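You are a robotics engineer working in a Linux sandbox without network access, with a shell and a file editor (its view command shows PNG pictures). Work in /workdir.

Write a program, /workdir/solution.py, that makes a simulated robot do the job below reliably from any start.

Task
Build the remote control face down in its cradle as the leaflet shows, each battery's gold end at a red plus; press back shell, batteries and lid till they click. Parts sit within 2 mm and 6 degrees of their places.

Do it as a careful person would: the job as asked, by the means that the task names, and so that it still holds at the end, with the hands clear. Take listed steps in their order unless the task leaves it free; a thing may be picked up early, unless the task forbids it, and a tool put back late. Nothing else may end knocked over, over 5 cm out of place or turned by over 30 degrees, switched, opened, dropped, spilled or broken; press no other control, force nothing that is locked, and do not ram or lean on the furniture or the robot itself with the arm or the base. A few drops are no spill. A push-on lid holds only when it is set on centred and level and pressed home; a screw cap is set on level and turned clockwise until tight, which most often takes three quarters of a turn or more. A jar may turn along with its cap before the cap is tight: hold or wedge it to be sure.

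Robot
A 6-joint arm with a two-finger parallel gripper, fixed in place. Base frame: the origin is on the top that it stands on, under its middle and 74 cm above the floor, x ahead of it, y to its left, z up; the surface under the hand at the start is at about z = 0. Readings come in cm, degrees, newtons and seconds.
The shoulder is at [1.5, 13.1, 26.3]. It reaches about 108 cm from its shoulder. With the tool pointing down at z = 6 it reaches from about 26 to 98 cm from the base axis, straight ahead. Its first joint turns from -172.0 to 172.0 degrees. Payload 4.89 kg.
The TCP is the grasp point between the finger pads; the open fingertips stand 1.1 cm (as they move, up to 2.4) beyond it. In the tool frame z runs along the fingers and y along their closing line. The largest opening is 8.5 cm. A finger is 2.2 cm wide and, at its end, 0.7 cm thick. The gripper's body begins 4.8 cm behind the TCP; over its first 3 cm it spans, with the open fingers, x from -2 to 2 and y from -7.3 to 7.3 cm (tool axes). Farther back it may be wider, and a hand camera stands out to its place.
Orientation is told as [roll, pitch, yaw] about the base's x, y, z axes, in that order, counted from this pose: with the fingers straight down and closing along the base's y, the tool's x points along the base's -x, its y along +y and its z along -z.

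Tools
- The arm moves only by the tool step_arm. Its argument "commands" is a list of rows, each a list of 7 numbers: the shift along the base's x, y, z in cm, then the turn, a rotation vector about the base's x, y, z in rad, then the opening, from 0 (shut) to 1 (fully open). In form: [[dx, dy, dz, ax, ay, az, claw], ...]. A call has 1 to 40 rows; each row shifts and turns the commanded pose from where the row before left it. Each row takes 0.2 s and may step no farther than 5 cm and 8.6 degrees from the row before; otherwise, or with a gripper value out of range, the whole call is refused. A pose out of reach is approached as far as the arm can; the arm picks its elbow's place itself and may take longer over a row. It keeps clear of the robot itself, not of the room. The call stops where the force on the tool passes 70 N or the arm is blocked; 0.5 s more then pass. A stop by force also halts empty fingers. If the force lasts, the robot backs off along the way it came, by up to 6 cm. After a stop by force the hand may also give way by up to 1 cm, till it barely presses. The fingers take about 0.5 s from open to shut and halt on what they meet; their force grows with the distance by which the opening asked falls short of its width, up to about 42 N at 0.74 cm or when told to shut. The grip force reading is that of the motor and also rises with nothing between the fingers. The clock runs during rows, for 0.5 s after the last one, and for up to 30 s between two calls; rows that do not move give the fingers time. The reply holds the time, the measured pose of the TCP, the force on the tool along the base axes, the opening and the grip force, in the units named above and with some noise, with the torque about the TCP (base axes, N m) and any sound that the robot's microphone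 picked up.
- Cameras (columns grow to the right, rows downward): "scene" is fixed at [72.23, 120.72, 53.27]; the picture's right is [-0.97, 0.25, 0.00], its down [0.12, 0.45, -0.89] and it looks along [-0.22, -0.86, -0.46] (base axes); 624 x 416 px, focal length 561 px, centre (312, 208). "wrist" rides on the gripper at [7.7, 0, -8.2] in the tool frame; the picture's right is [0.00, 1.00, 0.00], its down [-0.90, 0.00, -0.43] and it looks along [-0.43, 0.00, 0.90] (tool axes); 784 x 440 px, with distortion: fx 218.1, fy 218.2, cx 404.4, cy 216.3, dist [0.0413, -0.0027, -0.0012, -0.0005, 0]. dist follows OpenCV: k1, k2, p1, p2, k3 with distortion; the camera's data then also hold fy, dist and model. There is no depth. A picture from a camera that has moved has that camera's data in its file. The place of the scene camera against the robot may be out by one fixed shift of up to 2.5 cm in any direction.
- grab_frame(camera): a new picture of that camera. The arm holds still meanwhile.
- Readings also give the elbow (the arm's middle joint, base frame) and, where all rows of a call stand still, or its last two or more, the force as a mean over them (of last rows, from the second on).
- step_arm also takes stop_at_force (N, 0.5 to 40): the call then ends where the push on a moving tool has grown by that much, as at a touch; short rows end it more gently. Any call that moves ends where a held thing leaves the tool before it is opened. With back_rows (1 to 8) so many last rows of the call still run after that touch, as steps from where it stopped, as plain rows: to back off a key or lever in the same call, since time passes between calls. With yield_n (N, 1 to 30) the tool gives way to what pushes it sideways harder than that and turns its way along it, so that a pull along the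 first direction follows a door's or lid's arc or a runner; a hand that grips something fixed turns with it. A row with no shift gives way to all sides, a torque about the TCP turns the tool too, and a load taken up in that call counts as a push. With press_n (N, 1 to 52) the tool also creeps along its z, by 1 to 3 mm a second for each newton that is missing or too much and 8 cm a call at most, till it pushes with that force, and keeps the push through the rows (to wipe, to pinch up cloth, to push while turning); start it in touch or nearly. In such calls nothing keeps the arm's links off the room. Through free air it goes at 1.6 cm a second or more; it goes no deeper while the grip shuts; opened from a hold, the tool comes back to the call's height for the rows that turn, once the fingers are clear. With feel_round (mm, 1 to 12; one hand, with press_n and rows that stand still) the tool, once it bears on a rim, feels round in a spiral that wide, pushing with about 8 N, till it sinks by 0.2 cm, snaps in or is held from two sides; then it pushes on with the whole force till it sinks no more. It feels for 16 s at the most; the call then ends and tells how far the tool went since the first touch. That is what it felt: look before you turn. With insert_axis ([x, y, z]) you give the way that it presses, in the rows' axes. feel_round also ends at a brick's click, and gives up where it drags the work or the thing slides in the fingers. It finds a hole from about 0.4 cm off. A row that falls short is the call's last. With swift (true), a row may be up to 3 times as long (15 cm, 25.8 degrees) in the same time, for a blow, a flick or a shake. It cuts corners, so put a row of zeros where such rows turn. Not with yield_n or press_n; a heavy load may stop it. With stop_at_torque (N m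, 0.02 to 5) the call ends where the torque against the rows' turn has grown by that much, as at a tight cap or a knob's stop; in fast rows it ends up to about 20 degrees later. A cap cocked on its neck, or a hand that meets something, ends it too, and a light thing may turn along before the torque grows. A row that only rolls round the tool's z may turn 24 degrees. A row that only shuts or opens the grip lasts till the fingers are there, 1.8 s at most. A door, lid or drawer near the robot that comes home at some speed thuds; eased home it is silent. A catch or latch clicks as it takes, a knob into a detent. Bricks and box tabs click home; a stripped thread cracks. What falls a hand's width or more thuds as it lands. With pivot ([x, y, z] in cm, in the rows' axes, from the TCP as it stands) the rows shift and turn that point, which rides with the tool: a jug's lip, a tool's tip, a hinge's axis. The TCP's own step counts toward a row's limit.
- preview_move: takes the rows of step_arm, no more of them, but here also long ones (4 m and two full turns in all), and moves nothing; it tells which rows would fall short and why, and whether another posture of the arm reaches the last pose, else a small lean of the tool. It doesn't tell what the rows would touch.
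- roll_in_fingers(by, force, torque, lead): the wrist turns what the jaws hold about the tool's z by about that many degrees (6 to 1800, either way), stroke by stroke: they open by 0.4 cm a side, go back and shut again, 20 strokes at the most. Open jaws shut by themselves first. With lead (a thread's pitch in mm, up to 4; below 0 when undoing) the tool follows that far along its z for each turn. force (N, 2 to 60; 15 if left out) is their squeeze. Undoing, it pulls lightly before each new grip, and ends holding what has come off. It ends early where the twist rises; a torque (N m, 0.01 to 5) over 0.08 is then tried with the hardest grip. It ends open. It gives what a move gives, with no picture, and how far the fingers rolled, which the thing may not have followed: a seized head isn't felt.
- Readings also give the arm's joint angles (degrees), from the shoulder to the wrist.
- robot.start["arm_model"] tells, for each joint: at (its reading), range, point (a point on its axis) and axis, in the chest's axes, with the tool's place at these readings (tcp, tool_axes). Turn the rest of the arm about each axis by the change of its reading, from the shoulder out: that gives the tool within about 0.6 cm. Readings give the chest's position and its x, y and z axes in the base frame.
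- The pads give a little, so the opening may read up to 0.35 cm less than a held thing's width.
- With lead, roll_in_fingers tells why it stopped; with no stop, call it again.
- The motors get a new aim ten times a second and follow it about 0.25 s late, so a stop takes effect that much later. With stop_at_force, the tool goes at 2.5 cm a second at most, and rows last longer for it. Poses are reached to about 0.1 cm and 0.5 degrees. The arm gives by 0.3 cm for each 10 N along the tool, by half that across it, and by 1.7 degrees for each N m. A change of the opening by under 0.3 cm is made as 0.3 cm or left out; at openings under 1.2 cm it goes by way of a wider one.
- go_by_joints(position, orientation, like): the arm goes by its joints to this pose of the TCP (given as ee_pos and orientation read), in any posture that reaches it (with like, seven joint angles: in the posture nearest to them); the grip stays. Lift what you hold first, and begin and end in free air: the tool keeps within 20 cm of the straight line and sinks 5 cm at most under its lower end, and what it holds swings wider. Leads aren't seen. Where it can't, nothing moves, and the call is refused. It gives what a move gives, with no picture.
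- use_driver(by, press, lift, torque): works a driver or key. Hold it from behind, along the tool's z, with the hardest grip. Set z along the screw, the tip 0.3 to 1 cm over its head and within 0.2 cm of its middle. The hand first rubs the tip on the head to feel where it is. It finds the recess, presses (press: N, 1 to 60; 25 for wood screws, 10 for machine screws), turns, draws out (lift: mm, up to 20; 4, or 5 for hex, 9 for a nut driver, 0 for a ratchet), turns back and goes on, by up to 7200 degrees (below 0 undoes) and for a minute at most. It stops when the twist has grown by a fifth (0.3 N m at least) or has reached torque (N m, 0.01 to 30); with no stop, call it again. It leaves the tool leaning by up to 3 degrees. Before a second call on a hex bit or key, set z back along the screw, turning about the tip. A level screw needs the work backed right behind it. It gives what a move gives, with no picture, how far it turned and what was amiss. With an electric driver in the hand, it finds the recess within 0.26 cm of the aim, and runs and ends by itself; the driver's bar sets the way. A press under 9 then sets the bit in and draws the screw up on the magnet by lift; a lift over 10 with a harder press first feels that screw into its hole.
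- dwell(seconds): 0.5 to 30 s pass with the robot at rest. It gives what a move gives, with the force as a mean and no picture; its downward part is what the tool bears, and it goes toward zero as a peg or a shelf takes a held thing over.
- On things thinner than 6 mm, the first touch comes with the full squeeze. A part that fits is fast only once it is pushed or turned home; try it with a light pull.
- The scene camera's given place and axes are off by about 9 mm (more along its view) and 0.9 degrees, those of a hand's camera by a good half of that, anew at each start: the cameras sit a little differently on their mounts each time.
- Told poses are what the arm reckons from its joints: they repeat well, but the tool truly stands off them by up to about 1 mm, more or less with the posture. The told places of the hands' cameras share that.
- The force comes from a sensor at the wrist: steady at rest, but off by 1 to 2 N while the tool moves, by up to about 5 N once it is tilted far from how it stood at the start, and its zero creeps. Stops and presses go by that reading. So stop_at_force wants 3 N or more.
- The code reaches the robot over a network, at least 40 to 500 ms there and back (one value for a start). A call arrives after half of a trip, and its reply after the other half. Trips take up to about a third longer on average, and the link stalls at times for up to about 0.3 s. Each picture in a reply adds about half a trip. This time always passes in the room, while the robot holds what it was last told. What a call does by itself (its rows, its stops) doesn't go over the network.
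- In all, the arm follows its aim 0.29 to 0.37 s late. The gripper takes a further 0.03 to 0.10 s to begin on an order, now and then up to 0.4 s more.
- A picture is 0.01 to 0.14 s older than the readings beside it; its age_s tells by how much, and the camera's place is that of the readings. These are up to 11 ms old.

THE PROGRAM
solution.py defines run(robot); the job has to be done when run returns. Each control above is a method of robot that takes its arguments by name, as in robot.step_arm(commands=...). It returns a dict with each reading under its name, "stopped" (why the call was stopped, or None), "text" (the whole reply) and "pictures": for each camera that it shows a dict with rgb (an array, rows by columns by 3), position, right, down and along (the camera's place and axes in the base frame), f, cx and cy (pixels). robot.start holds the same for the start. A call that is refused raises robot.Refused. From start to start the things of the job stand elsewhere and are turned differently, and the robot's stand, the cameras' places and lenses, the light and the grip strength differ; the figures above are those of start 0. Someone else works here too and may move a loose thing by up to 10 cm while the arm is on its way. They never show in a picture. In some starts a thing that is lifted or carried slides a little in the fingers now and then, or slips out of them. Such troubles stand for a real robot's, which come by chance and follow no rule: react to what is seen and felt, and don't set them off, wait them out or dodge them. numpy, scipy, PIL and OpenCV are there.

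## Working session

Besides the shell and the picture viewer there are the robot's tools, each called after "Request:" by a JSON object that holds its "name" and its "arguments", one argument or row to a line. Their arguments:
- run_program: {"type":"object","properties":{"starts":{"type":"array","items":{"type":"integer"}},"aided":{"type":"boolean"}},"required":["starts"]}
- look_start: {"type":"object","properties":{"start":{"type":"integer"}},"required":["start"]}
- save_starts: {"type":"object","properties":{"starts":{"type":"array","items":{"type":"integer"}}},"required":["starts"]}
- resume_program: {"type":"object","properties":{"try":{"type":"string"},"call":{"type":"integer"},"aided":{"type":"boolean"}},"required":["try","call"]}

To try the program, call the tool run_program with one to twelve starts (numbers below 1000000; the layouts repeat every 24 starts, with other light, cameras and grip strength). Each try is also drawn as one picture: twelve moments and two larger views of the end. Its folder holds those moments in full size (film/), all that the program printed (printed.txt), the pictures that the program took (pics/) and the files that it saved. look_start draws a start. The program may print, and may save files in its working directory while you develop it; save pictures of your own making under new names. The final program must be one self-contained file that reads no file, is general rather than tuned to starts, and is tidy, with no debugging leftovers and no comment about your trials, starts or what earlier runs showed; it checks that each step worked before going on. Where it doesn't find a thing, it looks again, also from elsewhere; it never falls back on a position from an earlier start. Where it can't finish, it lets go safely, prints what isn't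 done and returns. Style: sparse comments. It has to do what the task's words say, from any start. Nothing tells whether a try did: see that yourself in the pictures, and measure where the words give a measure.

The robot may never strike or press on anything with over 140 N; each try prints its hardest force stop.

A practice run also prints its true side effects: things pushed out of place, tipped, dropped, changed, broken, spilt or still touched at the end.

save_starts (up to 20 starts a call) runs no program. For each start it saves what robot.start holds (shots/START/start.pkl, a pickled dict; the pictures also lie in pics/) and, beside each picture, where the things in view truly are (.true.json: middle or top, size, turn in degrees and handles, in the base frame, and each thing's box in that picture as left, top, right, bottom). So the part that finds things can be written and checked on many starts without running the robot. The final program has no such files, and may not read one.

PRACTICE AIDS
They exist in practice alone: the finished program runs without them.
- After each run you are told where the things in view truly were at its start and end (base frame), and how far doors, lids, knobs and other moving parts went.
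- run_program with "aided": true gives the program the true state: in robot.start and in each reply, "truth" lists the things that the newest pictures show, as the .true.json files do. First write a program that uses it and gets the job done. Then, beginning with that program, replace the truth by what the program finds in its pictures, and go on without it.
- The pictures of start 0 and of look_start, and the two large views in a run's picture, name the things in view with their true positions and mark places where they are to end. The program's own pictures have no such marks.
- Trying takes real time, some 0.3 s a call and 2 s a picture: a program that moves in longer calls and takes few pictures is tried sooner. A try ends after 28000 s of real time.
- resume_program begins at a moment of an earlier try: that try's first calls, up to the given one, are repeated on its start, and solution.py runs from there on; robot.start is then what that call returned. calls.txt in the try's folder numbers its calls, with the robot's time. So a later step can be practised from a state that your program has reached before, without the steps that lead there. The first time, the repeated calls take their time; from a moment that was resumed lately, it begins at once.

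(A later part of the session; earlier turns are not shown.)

View /workdir/tmp/a.png

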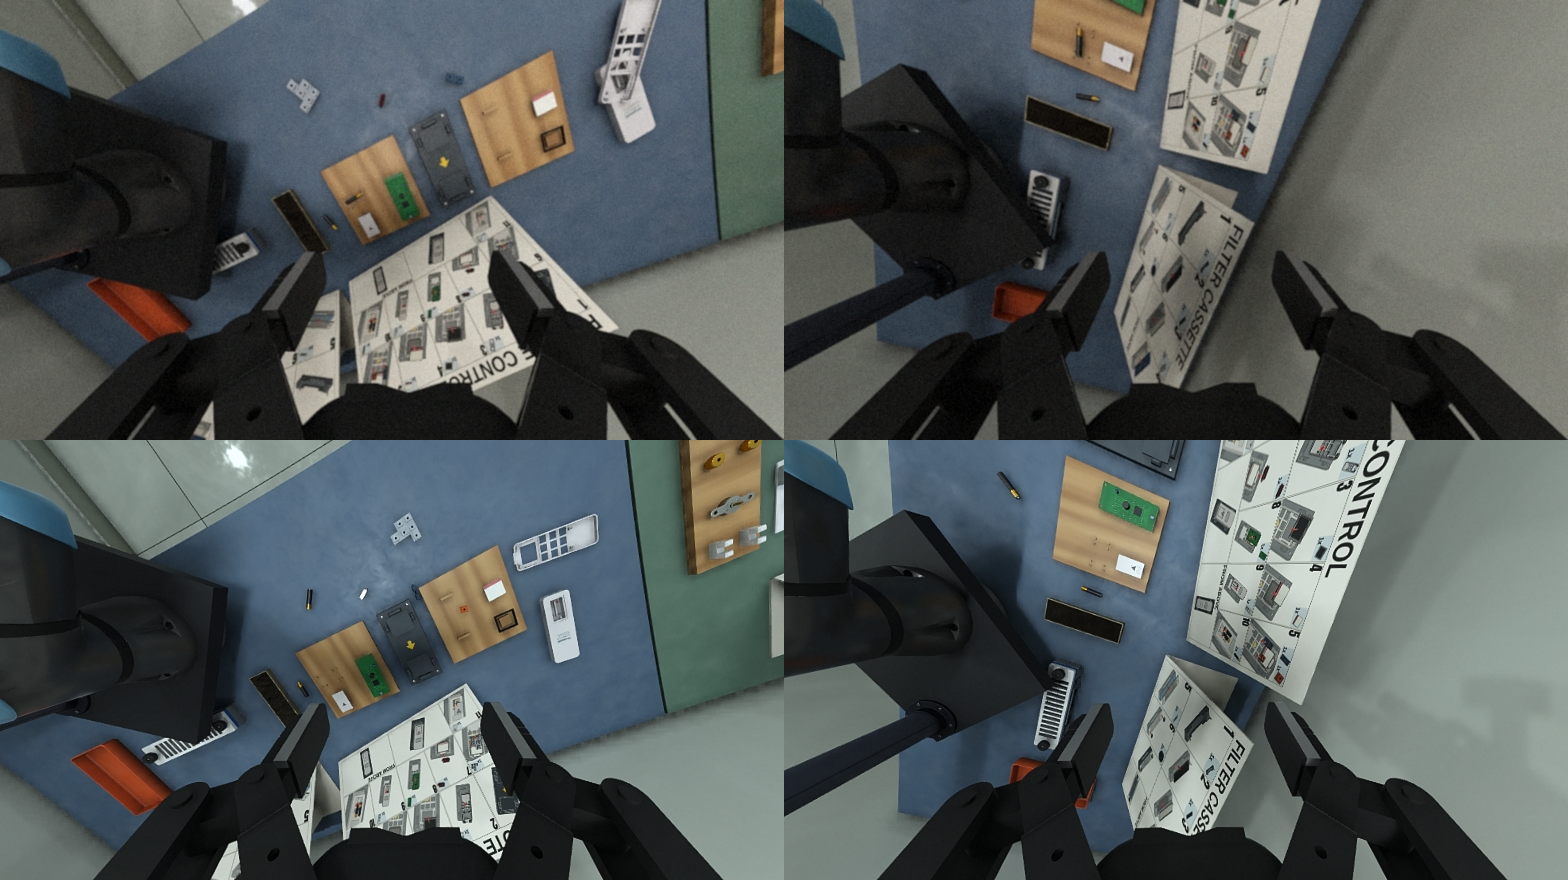

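```bash
cd /workdir && ls -la . src dev && wc -l src/*.py
```

```text
.:
total 48
drwxr-xr-x  9 agent agent 4096 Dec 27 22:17 .
drwxr-xr-x 22 root  root  4096 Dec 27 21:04 ..
drwxr-xr-x  3 agent agent 4096 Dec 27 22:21 dev
drwxr-xr-x  2 agent agent 4096 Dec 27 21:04 pics
drwxr-xr-x 21 agent agent 4096 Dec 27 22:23 runs
drwxr-xr-x 36 agent agent 4096 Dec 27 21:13 shots
-rw-r--r--  1 agent agent   99 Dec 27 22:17 solution.py
drwxr-xr-x  3 agent agent 4096 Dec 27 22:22 src
drwxr-xr-x  3 agent agent 4096 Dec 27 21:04 start0
drwxr-xr-x  2 agent agent 4096 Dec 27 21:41 tmp

dev:
total 60
drwxr-xr-x 3 agent agent 4096 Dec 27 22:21 .
drwxr-xr-x 9 agent agent 4096 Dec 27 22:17 ..
drwxr-xr-x 2 agent agent 4096 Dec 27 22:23 __pycache__
-rw-r--r-- 1 agent agent 2330 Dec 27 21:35 ba.py
-rw-r--r-- 1 agent agent 2348 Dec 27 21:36 ba2.py
-rw-r--r-- 1 agent agent 2930 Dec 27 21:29 basic.py
-rw-r--r-- 1 agent agent 1512 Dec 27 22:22 collect.py
-rw-r--r-- 1 agent agent 1435 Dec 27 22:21 data.py
-rw-r--r-- 1 agent agent 1047 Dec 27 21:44 fing.py
-rw-r--r-- 1 agent agent 1490 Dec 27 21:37 meas.py
-rw-r--r-- 1 agent agent 4770 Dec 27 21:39 models0.py
-rw-r--r-- 1 agent agent 4556 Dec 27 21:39 pfit.py
-rw-r--r-- 1 agent agent  849 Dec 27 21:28 view.py

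src:
total 76
drwxr-xr-x 3 agent agent 4096 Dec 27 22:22 .
drwxr-xr-x 9 agent agent 4096 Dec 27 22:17 ..
drwxr-xr-x 2 agent agent 4096 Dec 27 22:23 __pycache__
-rw-r--r-- 1 agent agent 1446 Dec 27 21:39 a_base.py
-rw-r--r-- 1 agent agent 4664 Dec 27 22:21 b_shape.py
-rw-r--r-- 1 agent agent 4975 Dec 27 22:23 c_parts.py
-rw-r--r-- 1 agent agent 9114 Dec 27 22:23 d_fit.py
-rw-r--r-- 1 agent agent 6085 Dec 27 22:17 e_arm.py
-rw-r--r-- 1 agent agent 4358 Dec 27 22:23 f_world.py
-rw-r--r-- 1 agent agent 9255 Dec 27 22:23 g_find.py
-rw-r--r-- 1 agent agent 3186 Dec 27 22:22 h_station.py
   64 src/a_base.py
   99 src/b_shape.py
   98 src/c_parts.py
  185 src/d_fit.py
  148 src/e_arm.py
   92 src/f_world.py
  170 src/g_find.py
   60 src/h_station.py
  916 total
```

```bash
cd /workdir/src && cat a_base.py b_shape.py c_parts.py
```

```text
"""Builds the remote control in its cradle. Lengths in cm, poses as 4x4 matrices."""
import cv2
import numpy as np
from scipy.spatial.transform import Rotation

UP = np.array([0.0, 0.0, 1.0])


def turn(axis, degrees):
    return Rotation.from_euler(axis, degrees, degrees=True).as_matrix()


def pose(p=(0, 0, 0), R=np.eye(3)):
    T = np.eye(4)
    T[:3, :3], T[:3, 3] = R, p
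    return T


def flat(x, y, z, yaw=0.0):
    return pose((x, y, z), turn('z', yaw))


def inv(T):
    return pose(-T[:3, :3].T @ T[:3, 3], T[:3, :3].T)


def apply(T, points):
    return np.asarray(points, float) @ T[:3, :3].T + T[:3, 3]


def nudged(T, twist):
    """T after a small shift and turn given in its own axes."""
    return T @ pose(twist[:3], Rotation.from_rotvec(twist[3:]).as_matrix())


def twist_of(T):
    return np.r_[T[:3, 3], Rotation.from_matrix(T[:3, :3]).as_rotvec()]


def adjoint(T):
    R, p = T[:3, :3], T[:3, 3]
    return np.block([[R, np.cross(p, R.T).T], [np.zeros((3, 3)), R]])


def yaw_of(T):
    return np.degrees(np.arctan2(T[1, 0] - T[0, 1], T[0, 0] + T[1, 1]))


def tilt_of(T):
    return np.degrees(np.arccos(np.clip(T[2, 2], -1, 1)))


def gap(A, B):
    """Distance and angle between two poses."""
    t = twist_of(inv(A) @ B)
    return np.linalg.norm(t[:3]), np.degrees(np.linalg.norm(t[3:]))


def wrap(degrees):
    return (degrees + 180) % 360 - 180


def unit(v):
    return np.asarray(v, float) / np.linalg.norm(v)
from a_base import *  # dev


# ---------------------------------------------------------------- shapes

def rect(w, h, x=0.0, y=0.0, r=0.0):
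    if not r:
        return np.array([(-w, -h), (w, -h), (w, h), (-w, h)]) / 2 + (x, y)
    a = np.radians((np.arange(4)[:, None] * 90 + np.linspace(180, 270, 5)).ravel())
    return np.repeat(rect(w - 2 * r, h - 2 * r, x, y), 5, 0) + r * np.c_[np.cos(a), np.sin(a)]


def disc(r, x=0.0, y=0.0, n=16):
    a = np.arange(n) * 2 * np.pi / n
    return r * np.c_[np.cos(a), np.sin(a)] + (x, y)


class Shape:
    """A body as flat faces; faces that look alike share a tone, and each tone has a paint."""

    def __init__(self):
        self.faces, self.paints = [], []

    def tone(self, paint):
        self.paints.append(paint)
        return len(self.paints) - 1

    def face(self, loops, tone, T):
        self.faces.append(([apply(T, loop) for loop in loops], tone))

    def prism(self, ring, z0, z1, paint, holes=(), top=None, T=np.eye(4)):
        lower = [np.c_[q, np.full(len(q), z0)] for q in [ring] + [h[::-1] for h in holes]]
        upper = [np.c_[q, np.full(len(q), z1)] for q in [ring if top is None else top] + [h[::-1] for h in holes]]
        self.face(upper, self.tone(paint), T)
        self.face([q[::-1] for q in lower], self.tone(paint), T)
        for a, b in zip(lower, upper):
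            for i in range(len(a)):
                if i == 0 or unit(a[i] - a[i - 1]) @ unit(a[i - 1] - a[i - 2]) < 0.8:
                    tone = self.tone(paint)
                self.face([[a[i - 1], a[i], b[i], b[i - 1]]], tone, T)
        return self

    def box(self, w, h, x, y, z0, z1, paint, bevel=0.0):
        self.prism(rect(w, h, x, y), z0, z1 - bevel, paint)
        if bevel:
            self.prism(rect(w, h, x, y), z1 - bevel, z1, paint, top=rect(w - 2 * bevel, h - 2 * bevel, x, y))
        return self

    def mark(self, ring, z, paint):
        self.face([np.c_[ring, np.full(len(ring), z + 0.003)]], self.tone(paint), np.eye(4))
        return self

    def done(self, lead=None):
        """lead: the paint that gives the body away."""
        self.lead = lead or self.paints[0]
        loops = [(i, q) for i, (qs, _) in enumerate(self.faces) for q in qs]
        self.a = np.vstack([q for _, q in loops])
        self.b = np.vstack([np.roll(q, -1, 0) for _, q in loops])
        self.owner = np.concatenate([np.full(len(q), i) for i, q in loops])
        self.normal = np.array([unit(np.cross(qs[0], np.roll(qs[0], -1, 0)).sum(0)) for qs, _ in self.faces])
        self.anchor = np.array([qs[0][0] for qs, _ in self.faces])
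        self.tones = np.array([t for _, t in self.faces])
        self.low, self.high = self.a.min(0), self.a.max(0)
        self.corners = np.array([(x, y, z) for x in (0, 1) for y in (0, 1) for z in (0, 1)]) \
            * (self.high - self.low) + self.low
        self.middle = (self.low + self.high) / 2
        return self


def spread(first, count):
    """Runs of consecutive integers, and the run that each belongs to."""
    run = np.repeat(np.arange(len(count)), count)
    return np.arange(len(run)) + (first - np.cumsum(count) + count)[run], run


def render(bodies, f, centre, size):
    """Tone (0 for none, counted on through the bodies) and nearness per pixel for (shape, pose in the lens) pairs."""
    w, h = size
    best, base = np.zeros(w * h, np.int64), 1
    for shape, T in bodies:
        a, b, n = apply(T, shape.a), apply(T, shape.b), shape.normal @ T[:3, :3].T
        d = (n * apply(T, shape.anchor)).sum(1)
        shown = (d < -1e-6) & (np.bincount(shape.owner, a[:, 2] < 0.5) == 0)
        keep = shown[shape.owner]
        a, b, face = f * a[keep, :2] / a[keep, 2:] + centre, f * b[keep, :2] / b[keep, 2:] + centre, shape.owner[keep]
        rows = np.clip(np.ceil(np.sort(np.c_[a[:, 1], b[:, 1]])), 0, h).astype(int)
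        y, e = spread(rows[:, 0], rows[:, 1] - rows[:, 0])
        x = a[e, 0] + (y - a[e, 1]) * (b[e, 0] - a[e, 0]) / (b[e, 1] - a[e, 1])
        x = np.clip(np.ceil(x), 0, w).astype(int)
        order = np.argsort((face[e] * h + y) * (w + 1) + x)
        x, y, face = x[order].reshape(-1, 2), y[order][::2], face[e][order][::2]
        plane = n[face] / d[face, None] * 2.0 ** 30
        start = (plane[:, 1] * (y - centre[1]) - plane[:, 0] * centre[0]) / f + plane[:, 2]
        x, s = spread(x[:, 0], x[:, 1] - x[:, 0])
        near = (start[s] + (plane[:, 0] / f)[s] * x).astype(np.int64)
        np.maximum.at(best, (y * w)[s] + x, near << 14 | (shape.tones[face] + base)[s])
        base += len(shape.paints)
    best = best.reshape(h, w)
    return best & 16383, (best >> 14).astype(np.float32) / 2.0 ** 30
from b_shape import *  # dev


# ---------------------------------------------------------------- the things of the job
# Each stands on z = 0 the way up that it is built in, with y towards the remote's display end.

PITCH = np.array([1.767, 1.955])
CAP, FLANGE, PAD = 0.48, 0.55, 0.8
BAY = -4.477
SIDES = (-1, 1)
ALONG_Y = pose(R=turn('x', -90))


def cradle_shape():
    s = Shape().box(8.25, 19.35, 0, 0, 0, 1.2, 'slate')
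    s.mark(np.array([(-0.4, -1.11), (0.4, -1.11), (0.4, -0.13), (1.12, -0.13), (0, 1.1), (-1.12, -0.13),
                     (-0.4, -0.13)]), 1.2, 'yellow')
    for k in SIDES:
        s.box(5.35, 4.87, 0, k * 5.52, 1.2, 1.6, 'slate').box(3.18, 0.84, 0, k * 8.55, 1.2, 2.17, 'slate', 0.24)
        for j in SIDES:
            s.box(0.8, 2.0, j * 3.18, k * 6.1, 1.2, 2.17, 'slate', 0.24)
            s.prism(disc(0.33, j * 3.19, k * 8.79), 1.2, 1.32, 'steel')
    return s.done()


def front_shape():
    outer, inner = rect(5.46, 16.2, r=0.8), rect(5.06, 15.8, r=0.6)
    holes = [rect(1.43, 1.33, *(PITCH * (i, j))) for i in (-1, 0, 1) for j in (-1, 0, 1)]
    s = Shape().prism(outer, 0, 0.2, 'white', holes + [rect(3.6, 3.2, 0, 5.0)])
    s.prism(np.vstack([[(-1.14, 8.1)], np.roll(outer, 5, 0), [(1.14, 8.1), (1.14, 7.9)], np.roll(inner, 5, 0)[::-1],
                       [(-1.14, 7.9)]]), 0.2, 0.94, 'white')
    for k in SIDES:
        s.prism(disc(0.28, k * 1.8, -3.25), 0.2, 0.65, 'white')
        s.prism(disc(0.16, k * 1.8, -3.25), 0.65, 1.25, 'white', top=disc(0.1, k * 1.8, -3.25))
        s.box(0.27, 2.37, k * 2.366, 5.0, 0.2, 0.52, 'white', 0.08)
        s.box(0.79, 0.34, k * 1.91, 7.23, 0.2, 0.63, 'white', 0.08)
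        s.box(0.32, 0.3, k * 1.325, 7.477, 0.2, 0.64, 'white', 0.08)
    return s.box(4.0, 0.06, 0, 2.92, 0.2, 0.3, 'white').done()


def keys_shape(spots, outline, paint):
    s = Shape().prism(np.array(outline), CAP, FLANGE, paint)
    for x, y in PITCH * spots:
        s.prism(rect(1.08, 1.0, x, y), 0, 0.1, paint, top=rect(1.28, 1.2, x, y)).box(1.28, 1.2, x, y, 0.1, CAP, paint)
        s.box(1.05, 1.22, x, y, FLANGE, PAD, paint).mark(disc(0.245, x, y), PAD, 'black')
    return s.done()


def board_shape():
    s = Shape().prism(rect(4.59, 10.85, r=0.15), 0, 0.13, 'green', [disc(0.21, k * 1.8, -5.04) for k in SIDES])
    s.prism(disc(0.59, 0, -0.39), 0.13, 1.06, 'black').box(1.4, 1.4, 0, 1.81, 0.13, 0.29, 'black')
    s.prism(disc(0.25, -1.5, -2.59), 0.13, 0.85, 'navy')
    return s.prism(disc(0.25, 0, -0.38), 4.68, 5.54, 'grey', T=ALONG_Y).done()


def back_shape():
    outer = rect(5.48, 16.18, r=0.78)
    s = Shape().prism(outer, 1.42, 1.6, 'white', [rect(3.17, 5.52, 0, BAY)])
    s.prism(outer, 0.36, 1.42, 'white', [rect(2.55, 4.86, 0, BAY)]).prism(outer, 0.25, 0.36, 'white')
    s.prism(rect(4.96, 15.7, r=0.55), 0, 0.25, 'white').box(0.25, 3.4, 0, BAY, 0.36, 0.85, 'white')
    arm = np.array([(0.08, 0.08), (0.08, 0.34), (-0.08, 0.34)])
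    plus = np.vstack([arm @ turn('z', a)[:2, :2].T for a in (0, 90, 180, 270)])
    for k in SIDES:
        s.mark(plus + (k * 0.71, BAY + k * 1.45), 0.36, 'red')
        s.mark(rect(0.68, 0.16, -k * 0.71, BAY + k * 1.45), 0.36, 'black')
    return s.done()


def battery_shape():
    s = Shape().prism(disc(0.51), -2.145, 0.99, 'black', T=ALONG_Y).prism(disc(0.51), 0.99, 2.07, 'gold', T=ALONG_Y)
    return s.prism(disc(0.15), 2.07, 2.24, 'steel', T=ALONG_Y).done('gold')


def tray_shape(blocks):
    s = Shape().box(18.4, 20.0, 0, 0, 0, 0.74, 'wood')
    for w, h, x, y, top in blocks:
        s.box(w, h, x, y, 0.74, top, 'wood')
    return s.done()


CRADLE, FRONT, BOARD, BACK, BATTERY = cradle_shape(), front_shape(), board_shape(), back_shape(), battery_shape()
FRAME = Shape().prism(rect(4.36, 4.0), 0, 0.12, 'black', [rect(3.55, 3.07)]) \
    .prism(rect(4.36, 4.0), 0.12, 0.4, 'black', [rect(3.96, 3.6)]).done()
DISPLAY = Shape().box(3.87, 3.48, 0, 0, 0, 0.13, 'grey').box(3.87, 2.87, 0, 0.305, 0.13, 0.27, 'white') \
    .box(3.58, 0.5, 0, -1.43, 0.13, 0.27, 'pink').done('white')
ROCKER = keys_shape([(0, -0.5), (0, 0.5)], rect(1.44, 3.7), 'navy')
POWER = keys_shape([(0, 0)], rect(1.44, 1.7), 'orange')
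MAT = keys_shape([(0, 1), (0, 0), (1, 0), (-1, -1), (0, -1), (1, -1)],
                 [(-2.487, -2.8), (2.487, -2.8), (2.487, 0.96), (0.92, 0.96), (0.92, 2.8), (-0.92, 2.8),
                  (-0.92, -1.02), (-2.487, -1.02)], 'grey')
WINDOW = Shape().box(2.19, 0.78, 0, 0, 0, 1.15, 'ruby').box(2.88, 0.21, 0, 0.05, 0.01, 0.54, 'ruby').done()
LID = Shape().box(3.08, 5.42, 0, 0, 0, 0.15, 'white') \
    .mark(np.array([(0, 0.12), (0.5, 1.08), (-0.5, 1.08)]), 0.15, 'slate').done()
TRAYS = (tray_shape([(0.36, 0.46, x, y, 1.15) for x in (2.31, 3.33, 6.73, 7.74) for y in (0.42, -2.4)]),
         tray_shape([(3.0, 0.6, 4.6, y, 1.62) for y in (4.84, -5.27)]))
FILTER = Shape().box(16.8, 5.0, 0, 0, 0, 1.6, 'black').done()
SLOPE = 60.0
LEAFLET = Shape().prism(rect(42, 30.6, 0, 15.3), -0.1, 0, 'white', T=pose(R=turn('x', SLOPE))).done()
```

```bash
cd /workdir/src && cat d_fit.py e_arm.py
```

```text
from c_parts import *  # dev


# ---------------------------------------------------------------- fitting shapes to pictures

def blur(image, sigma):
    return cv2.GaussianBlur(image, (0, 0), sigma, borderType=cv2.BORDER_REPLICATE)


def total(image):
    return image[..., 0] + image[..., 1] + image[..., 2]


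class Eye:
    """The hand camera's lens, and the correction of its told place."""

    def __init__(self, picture):
        self.f = np.array([picture['f'], picture.get('fy', picture['f'])])
        self.centre = np.array([picture['cx'], picture['cy']])
        self.dist = picture.get('dist', np.zeros(5))
        self.fix = np.eye(4)
        self.softness = 0.9
        self.table = None

    def pixels(self, x, y):
        k1, k2, p1, p2, k3 = (float(k) for k in self.dist)
        r = np.minimum(x * x + y * y, 9)
        g = 1 + r * (k1 + r * (k2 + r * k3))
        return (self.centre[0] + self.f[0] * (x * g + 2 * p1 * x * y + p2 * (r + 2 * x * x)),
                self.centre[1] + self.f[1] * (y * g + p1 * (r + 2 * y * y) + 2 * p2 * x * y))


class View:
    """A picture, with what of the hand stands in it."""

    def __init__(self, eye, picture, tool=None, hand=()):
        self.eye, self.rgb, self.tool, self.hand, self.cover = eye, picture['rgb'], tool, list(hand), None
        axes = np.c_[picture['right'], picture['down'], picture['along']]
        self.told = pose(picture['position'], Rotation.from_matrix(axes).as_matrix())

    @property
    def lens(self):
        return self.told @ self.eye.fix

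    def project(self, points):
        q = apply(inv(self.lens), points)
        z = np.maximum(q[..., 2], 1e-3)
        return self.eye.pixels(q[..., 0] / z, q[..., 1] / z)

    def clear_of_hand(self, points):
        if self.cover is None:
            hand = [(s, inv(self.lens) @ T) for s, T in self.hand]
            self.cover = render(hand, 100.0, np.array([200.0, 110.0]), (400, 220))[0] > 0
        q = apply(inv(self.lens), points)
        q = np.clip(100 * q[..., :2] / np.maximum(q[..., 2:], 1e-3) + (200.5, 110.5), 0, (399, 219)).astype(int)
        return ~self.cover[q[..., 1], q[..., 0]]

    def sample(self, u, v, soften=0.0):
        image = self.rgb.astype(np.float32)
        u, v = u.astype(np.float32), v.astype(np.float32)
        h, w = image.shape[:2]
        return (cv2.remap(blur(image, soften) if soften else image, u, v, cv2.INTER_CUBIC, None, cv2.BORDER_REPLICATE),
                (u > 1) & (v > 1) & (u < w - 2) & (v < h - 2))


class Patch:
    """The undistorted part of a view round some points, at a given zoom."""

    def __init__(self, view, points, zoom, margin=14):
        eye = view.eye
        self.view, self.f = view, eye.f[0] * zoom
        q = apply(inv(view.lens), points)
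        q = np.clip(q[:, :2] / np.maximum(q[:, 2:], 0.5), (-1.8, -1.0), (1.7, 1.0)) * self.f
        self.centre = margin - q.min(0)
        self.size = tuple(int(n) for n in np.ptp(q, axis=0) + 2 * margin)
        self.x, self.y = np.meshgrid(*[(np.arange(n) - c) / self.f for n, c in zip(self.size, self.centre)])
        soften = max(0.5, 0.9 / zoom)
        self.sigma = zoom * np.hypot(soften, eye.softness)
        self.image, self.valid = view.sample(*eye.pixels(self.x, self.y), soften)
        if view.hand:
            self.valid &= self.draw(view.hand)[0] == 0
        self.reach = np.ones((2 * int(1.7 * self.sigma) + 1,) * 2, np.uint8)
        self.inner = cv2.erode(self.valid.astype(np.uint8), self.reach) > 0

    def draw(self, bodies):
        back = inv(self.view.lens)
        return render([(s, back @ T) for s, T in bodies], self.f, self.centre, self.size)

    def colours(self, tone):
        """The colour that each tone has, locally, in the picture."""
        h, w = tone.shape
        cell = int(3 * self.sigma) + 1
        rows, columns = h // cell + 1, w // cell + 1
        rank = np.cumsum(np.bincount(tone.ravel()) > 0) - 1
        count = rank[-1] + 1
        key = ((rank[tone] * rows + (np.arange(h) // cell)[:, None]) * columns + np.arange(w) // cell).ravel()
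        edge = np.zeros((h, w), np.float32)
        edge[1:-1, 1:-1] = (tone[1:-1, 2:] != tone[1:-1, :-2]) | (tone[2:, 1:-1] != tone[:-2, 1:-1])
        weight = self.valid * np.exp(-5 * self.sigma * blur(edge, self.sigma)) + 1e-9

        def local(values):
            sums = np.bincount(key, values.ravel(), count * rows * columns).astype(np.float32)
            sums = sums.reshape(count, rows, columns)
            wide = cv2.sepFilter2D(sums.reshape(-1, columns), -1, np.float32([0.4, 1, 0.4]), np.float32([1]))
            wide = wide.reshape(sums.shape)
            out = wide + 1e-4 * sums.sum((1, 2), keepdims=True)
            out[:, 1:] += 0.4 * wide[:, :-1]
            out[:, :-1] += 0.4 * wide[:, 1:]
            return out.ravel()

        norm = local(weight) + 1e-12
        means = np.stack([local(weight * self.image[..., c]) / norm for c in range(3)], -1)
        return means[key].reshape(h, w, 3)

    def compare(self, bodies):
        """Draws the bodies in the picture's own colours; gives the slopes and weights for moving the first."""
        tone, near = self.draw(bodies)
        mine = (tone > 0) & (tone <= len(bodies[0][0].paints))
        paint = self.colours(tone)
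        front = cv2.dilate(near, self.reach)
        own = cv2.dilate(near * mine, self.reach)
        dx, dy = np.zeros_like(paint), np.zeros_like(paint)
        dx[:, 1:-1] = (paint[:, 2:] - paint[:, :-2]) * (tone[:, 2:] != tone[:, :-2])[..., None]
        dy[1:-1] = (paint[2:] - paint[:-2]) * (tone[2:] != tone[:-2])[..., None]
        dx, dy = blur(dx, self.sigma) / 2, blur(dy, self.sigma) / 2
        steep = total(dx * dx + dy * dy) * self.sigma ** 2
        rest = self.image - blur(paint, self.sigma)
        dx, dy, rest = (q - cv2.blur(q, (2 * int(3 * self.sigma) + 1,) * 2) for q in (dx, dy, rest))
        noise = blur(total(rest * rest), 1.5 * self.sigma)
        weight = 1 / (6 + noise + 0.12 * blur(steep, 1.5 * self.sigma)) / self.sigma ** 2
        use = self.inner & (own > 0) & (own > 0.998 * front) & (steep > 0.3)
        self.tone, self.mine, self.paint = tone, mine, paint
        return use, own[use], dx[use], dy[use], rest[use], weight[use]

    def equations(self, bodies):
        """Normal equations for a small twist of the first body, in the lens's axes."""
        use, near, dx, dy, rest, weight = self.compare(bodies)
        x, y, zero = self.x[use], self.y[use], np.zeros(len(near))
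        du = self.f * np.c_[near, zero, -x * near, -x * y, 1 + x * x, -y]
        dv = self.f * np.c_[zero, near, -y * near, -1 - y * y, x * y, x]
        xx, xy, yy = (weight * total(q) for q in (dx * dx, dx * dy, dy * dy))
        H = du.T @ (xx[:, None] * du + xy[:, None] * dv) + dv.T @ (xy[:, None] * du + yy[:, None] * dv)
        g = du.T @ (weight * total(dx * rest)) + dv.T @ (weight * total(dy * rest))
        return H, -g


def refine(shape, T, views, others=(), zooms=(0.5, 1, 2), slack=(1, 1, 1, 0.5, 0.5, 0.5), prior=None, rounds=5):
    """Moves the shape till its edges lie on those in the views. slack: how far it may stray from prior, own axes."""
    prior = T if prior is None else prior
    hold = np.diag(1 / np.square(slack))
    for zoom in zooms:
        patches = [Patch(v, apply(T, shape.corners), zoom) for v in views]
        for _ in range(rounds):
            H, g = hold.copy(), -hold @ twist_of(inv(prior) @ T)
            for patch in patches:
                A = adjoint(inv(patch.view.lens) @ T)
                h, b = patch.equations([(shape, T), *others])
                H, g = H + A.T @ h @ A, g + A.T @ b
            step = np.linalg.solve(H, g) * 1.3
            moved = nudged(T, step)
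            far = np.abs(apply(moved, shape.corners) - apply(T, shape.corners)).max()
            T = moved
            if far < 0.012 / zoom:
                break
    return T


def calibrate(eye, bodies, views, others=(), zooms=(0.5, 1, 2), rounds=4):
    """Corrects the camera's place on the hand together with the poses of some level (shape, pose) bodies."""
    poses, levels = [T for _, T in bodies], [flat(*T[:3, 3], yaw_of(T)) for _, T in bodies]
    hold = 1 / np.square([0.4, 0.4, 0.7] + [0.012] * 3 + [3, 3, 0.1, 0.002, 0.002, 0.3] * len(bodies))
    for zoom in np.repeat(zooms, rounds):
        H = np.diag(hold)
        g = -hold * np.concatenate([twist_of(eye.fix)] + [twist_of(inv(L) @ T) for L, T in zip(levels, poses)])
        placed = [(s, T) for (s, _), T in zip(bodies, poses)]
        for i, (shape, T) in enumerate(placed):
            for view in views:
                patch = Patch(view, apply(T, shape.corners), zoom)
                h, b = patch.equations([placed[i], *placed[:i], *placed[i + 1:], *others])
                J = np.zeros((6, len(g)))
                J[:, :6], J[:, 6 * i + 6:6 * i + 12] = -np.eye(6), adjoint(inv(view.lens) @ T)
                H, g = H + J.T @ h @ J, g + J.T @ b
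        step = np.linalg.solve(H, g).reshape(-1, 6) * 1.3
        eye.fix, poses = nudged(eye.fix, step[0]), [nudged(T, d) for T, d in zip(poses, step[1:])]
    return poses
from d_fit import *  # dev


# ---------------------------------------------------------------- the arm

DOWN = np.diag([-1.0, 1.0, -1.0])
MOUNT = pose((7.7, 0, -8.115), turn('y', -25.47) @ turn('z', 90))
FULL = 8.5


class Trouble(Exception):
    """A step did not work out."""


def tip_of(width):
    """How far the fingertips stand beyond the TCP at an opening."""
    return np.sqrt(5.7 ** 2 - (width / 2 - 0.55) ** 2) - 3.26


def hand_shape(width, spare=0.0, cache={}):
    """Fingers and linkage in the tool's axes, grown by spare."""
    key = round(width, 2), spare
    if key not in cache:
        s, tip, inner = Shape(), tip_of(width), max(width / 2 - spare, 0.001)

        def section(k, half, outer, near=inner):
            return rect(2 * (half + spare), outer + spare - near, 0, k * (near + outer + spare) / 2)

        for k in SIDES:
            s.prism(section(k, 1.1, width / 2 + 1.2), tip - 3.8, tip, 'black', top=section(k, 1.1, width / 2 + 0.68))
            s.prism(section(k, 1.9, width / 2 + 3.1), tip - 6.2, tip - 3.8, 'black',
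                    top=section(k, 1.2, width / 2 + 1.5))
        cache[key] = s.box(4 + 2 * spare, width + 6.4 + 2 * spare, 0, 0, -9, tip - 6.2, 'black').done()
    return cache[key]


def swing_and_yaw(T):
    """A tool's pose as its lean from straight down (a rotation vector) and its turn about itself."""
    axis = np.cross(-UP, T[:3, 2])
    swing = axis / max(np.linalg.norm(axis), 1e-9) * np.arccos(np.clip(-T[2, 2], -1, 1))
    return swing, yaw_of(Rotation.from_rotvec(-swing).as_matrix() @ T[:3, :3] @ DOWN)


def downward(x, y, z, yaw, lean=0.0):
    """The tool pointing down; lean raises the camera's side."""
    return pose((x, y, z), turn('z', yaw) @ DOWN @ turn('y', lean))


def backed(T, by):
    return T @ pose((0, 0, -by))


def raised(T, by):
    return pose(UP * by) @ T


class Arm:
    def __init__(self, robot):
        self.robot, self.reply = robot, robot.start
        model = robot.start['arm_model']
        point, axis = np.array(model['point']), np.array(model['axis'])
        plain = point - np.outer(point @ axis[1], axis[1])
        self.shoulder = point[0] + robot.start['chest position']
        self.side = (point[6] - point[0]) @ axis[1]
        self.links = np.linalg.norm(plain[3] - plain[1]), np.linalg.norm(plain[4] - plain[3])
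        self.wrist = np.linalg.norm(plain[6, :2] - plain[5, :2]), point[5, 2] - model['tcp'][2]
        self.bias = np.zeros(3)
        self.aim, self.opening = self.tool, self.width
        self.eye = Eye(robot.start['pictures']['wrist'])

    @property
    def tool(self):
        return pose(self.reply['ee_pos'] + self.bias, turn('xyz', self.reply['orientation']) @ DOWN)

    @property
    def width(self):
        return self.reply['width']

    @property
    def clicked(self):
        return 'click' in self.reply['text']

    def posture(self, T):
        """First and last joint angle and the wrist's points for a pose, or None where it is out of reach."""
        centre = T[:3, 3] - self.wrist[1] * T[:3, 2]
        x, y, _ = centre - self.shoulder
        if np.hypot(x, y) < 24 or np.hypot(*T[:2, 3]) < 26:
            return None
        first = np.arctan2(y, x) - np.arcsin(self.side / np.hypot(x, y))
        left = np.array([-np.sin(first), np.cos(first), 0])
        inward = unit(np.cross(left, T[:3, 2]))
        bend = centre + self.wrist[0] * inward
        end = bend - self.side * left
        last = np.degrees(np.arctan2(-inward @ T[:3, 1], inward @ T[:3, 0]))
        arm = end - self.shoulder
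        if not 14.5 + 0.22 * max(arm[2], 0) < np.linalg.norm(arm) < sum(self.links) - 0.8 or abs(last) > 172:
            return None
        return np.degrees(first), last, np.array([centre, bend, end, end - 2.5 * left])

    def line(self, A, B, pace=4.5):
        """Poses from A to B, turning the way round that the last joint allows."""
        (s0, y0), (s1, y1) = swing_and_yaw(A), swing_and_yaw(B)
        spin = wrap(y1 - y0)
        a, b = self.posture(A), self.posture(B)
        if a and b:
            spin += 360 * round(((b[0] - b[1]) - (a[0] - a[1]) - spin) / 360)
        angle = abs(spin) + np.degrees(np.linalg.norm(s1 - s0))
        n = int(max(np.linalg.norm(B[:3, 3] - A[:3, 3]) / pace, angle / 8)) + 1
        return [pose(A[:3, 3] + t * (B[:3, 3] - A[:3, 3]),
                     Rotation.from_rotvec(s0 + t * (s1 - s0)).as_matrix() @ turn('z', y0 + t * spin) @ DOWN)
                for t in np.arange(1, n + 1) / n]

    def rows(self, poses):
        return [[float(v) for v in (*(B[:3, 3] - A[:3, 3]), *Rotation.from_matrix(B[:3, :3] @ A[:3, :3].T).as_rotvec(),
                                    np.clip(self.opening / FULL, 0, 1))]
                for A, B in zip([self.aim] + poses, poses)]

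    def follow(self, poses, rest=1, **options):
        """Runs through the poses; tells whether the tool arrived unhindered."""
        rows = self.rows(poses + poses[-1:] * rest)
        for i in range(0, len(rows), 40):
            self.reply = self.robot.step_arm(commands=rows[i:i + 40], **options)
            self.aim = poses[min(i + 39, len(poses) - 1)]
            short = 'short' in self.reply['text'] or gap(self.aim, self.tool)[0] > 2.5
            if self.reply['stopped'] or short:
                self.aim = self.tool
                return False
        return True

    def move(self, *goals, pace=4.5, **options):
        poses = [self.aim]
        for goal in goals:
            poses += self.line(poses[-1], goal, pace)
        return self.follow(poses[1:], **options)

    def grip(self, opening):
        self.opening = opening
        self.follow([self.aim], rest=2)
        return self.width

    def look(self):
        picture = self.robot.grab_frame(camera='wrist')['pictures']['wrist']
        view = View(self.eye, picture)
        view.tool, view.width = view.told @ inv(MOUNT), self.width
        view.hand = [(hand_shape(self.width, 0.15), view.tool)]
        change = 0.5 * (view.tool[:3, 3] - self.tool[:3, 3])
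        self.bias = self.bias + change
        return view
```

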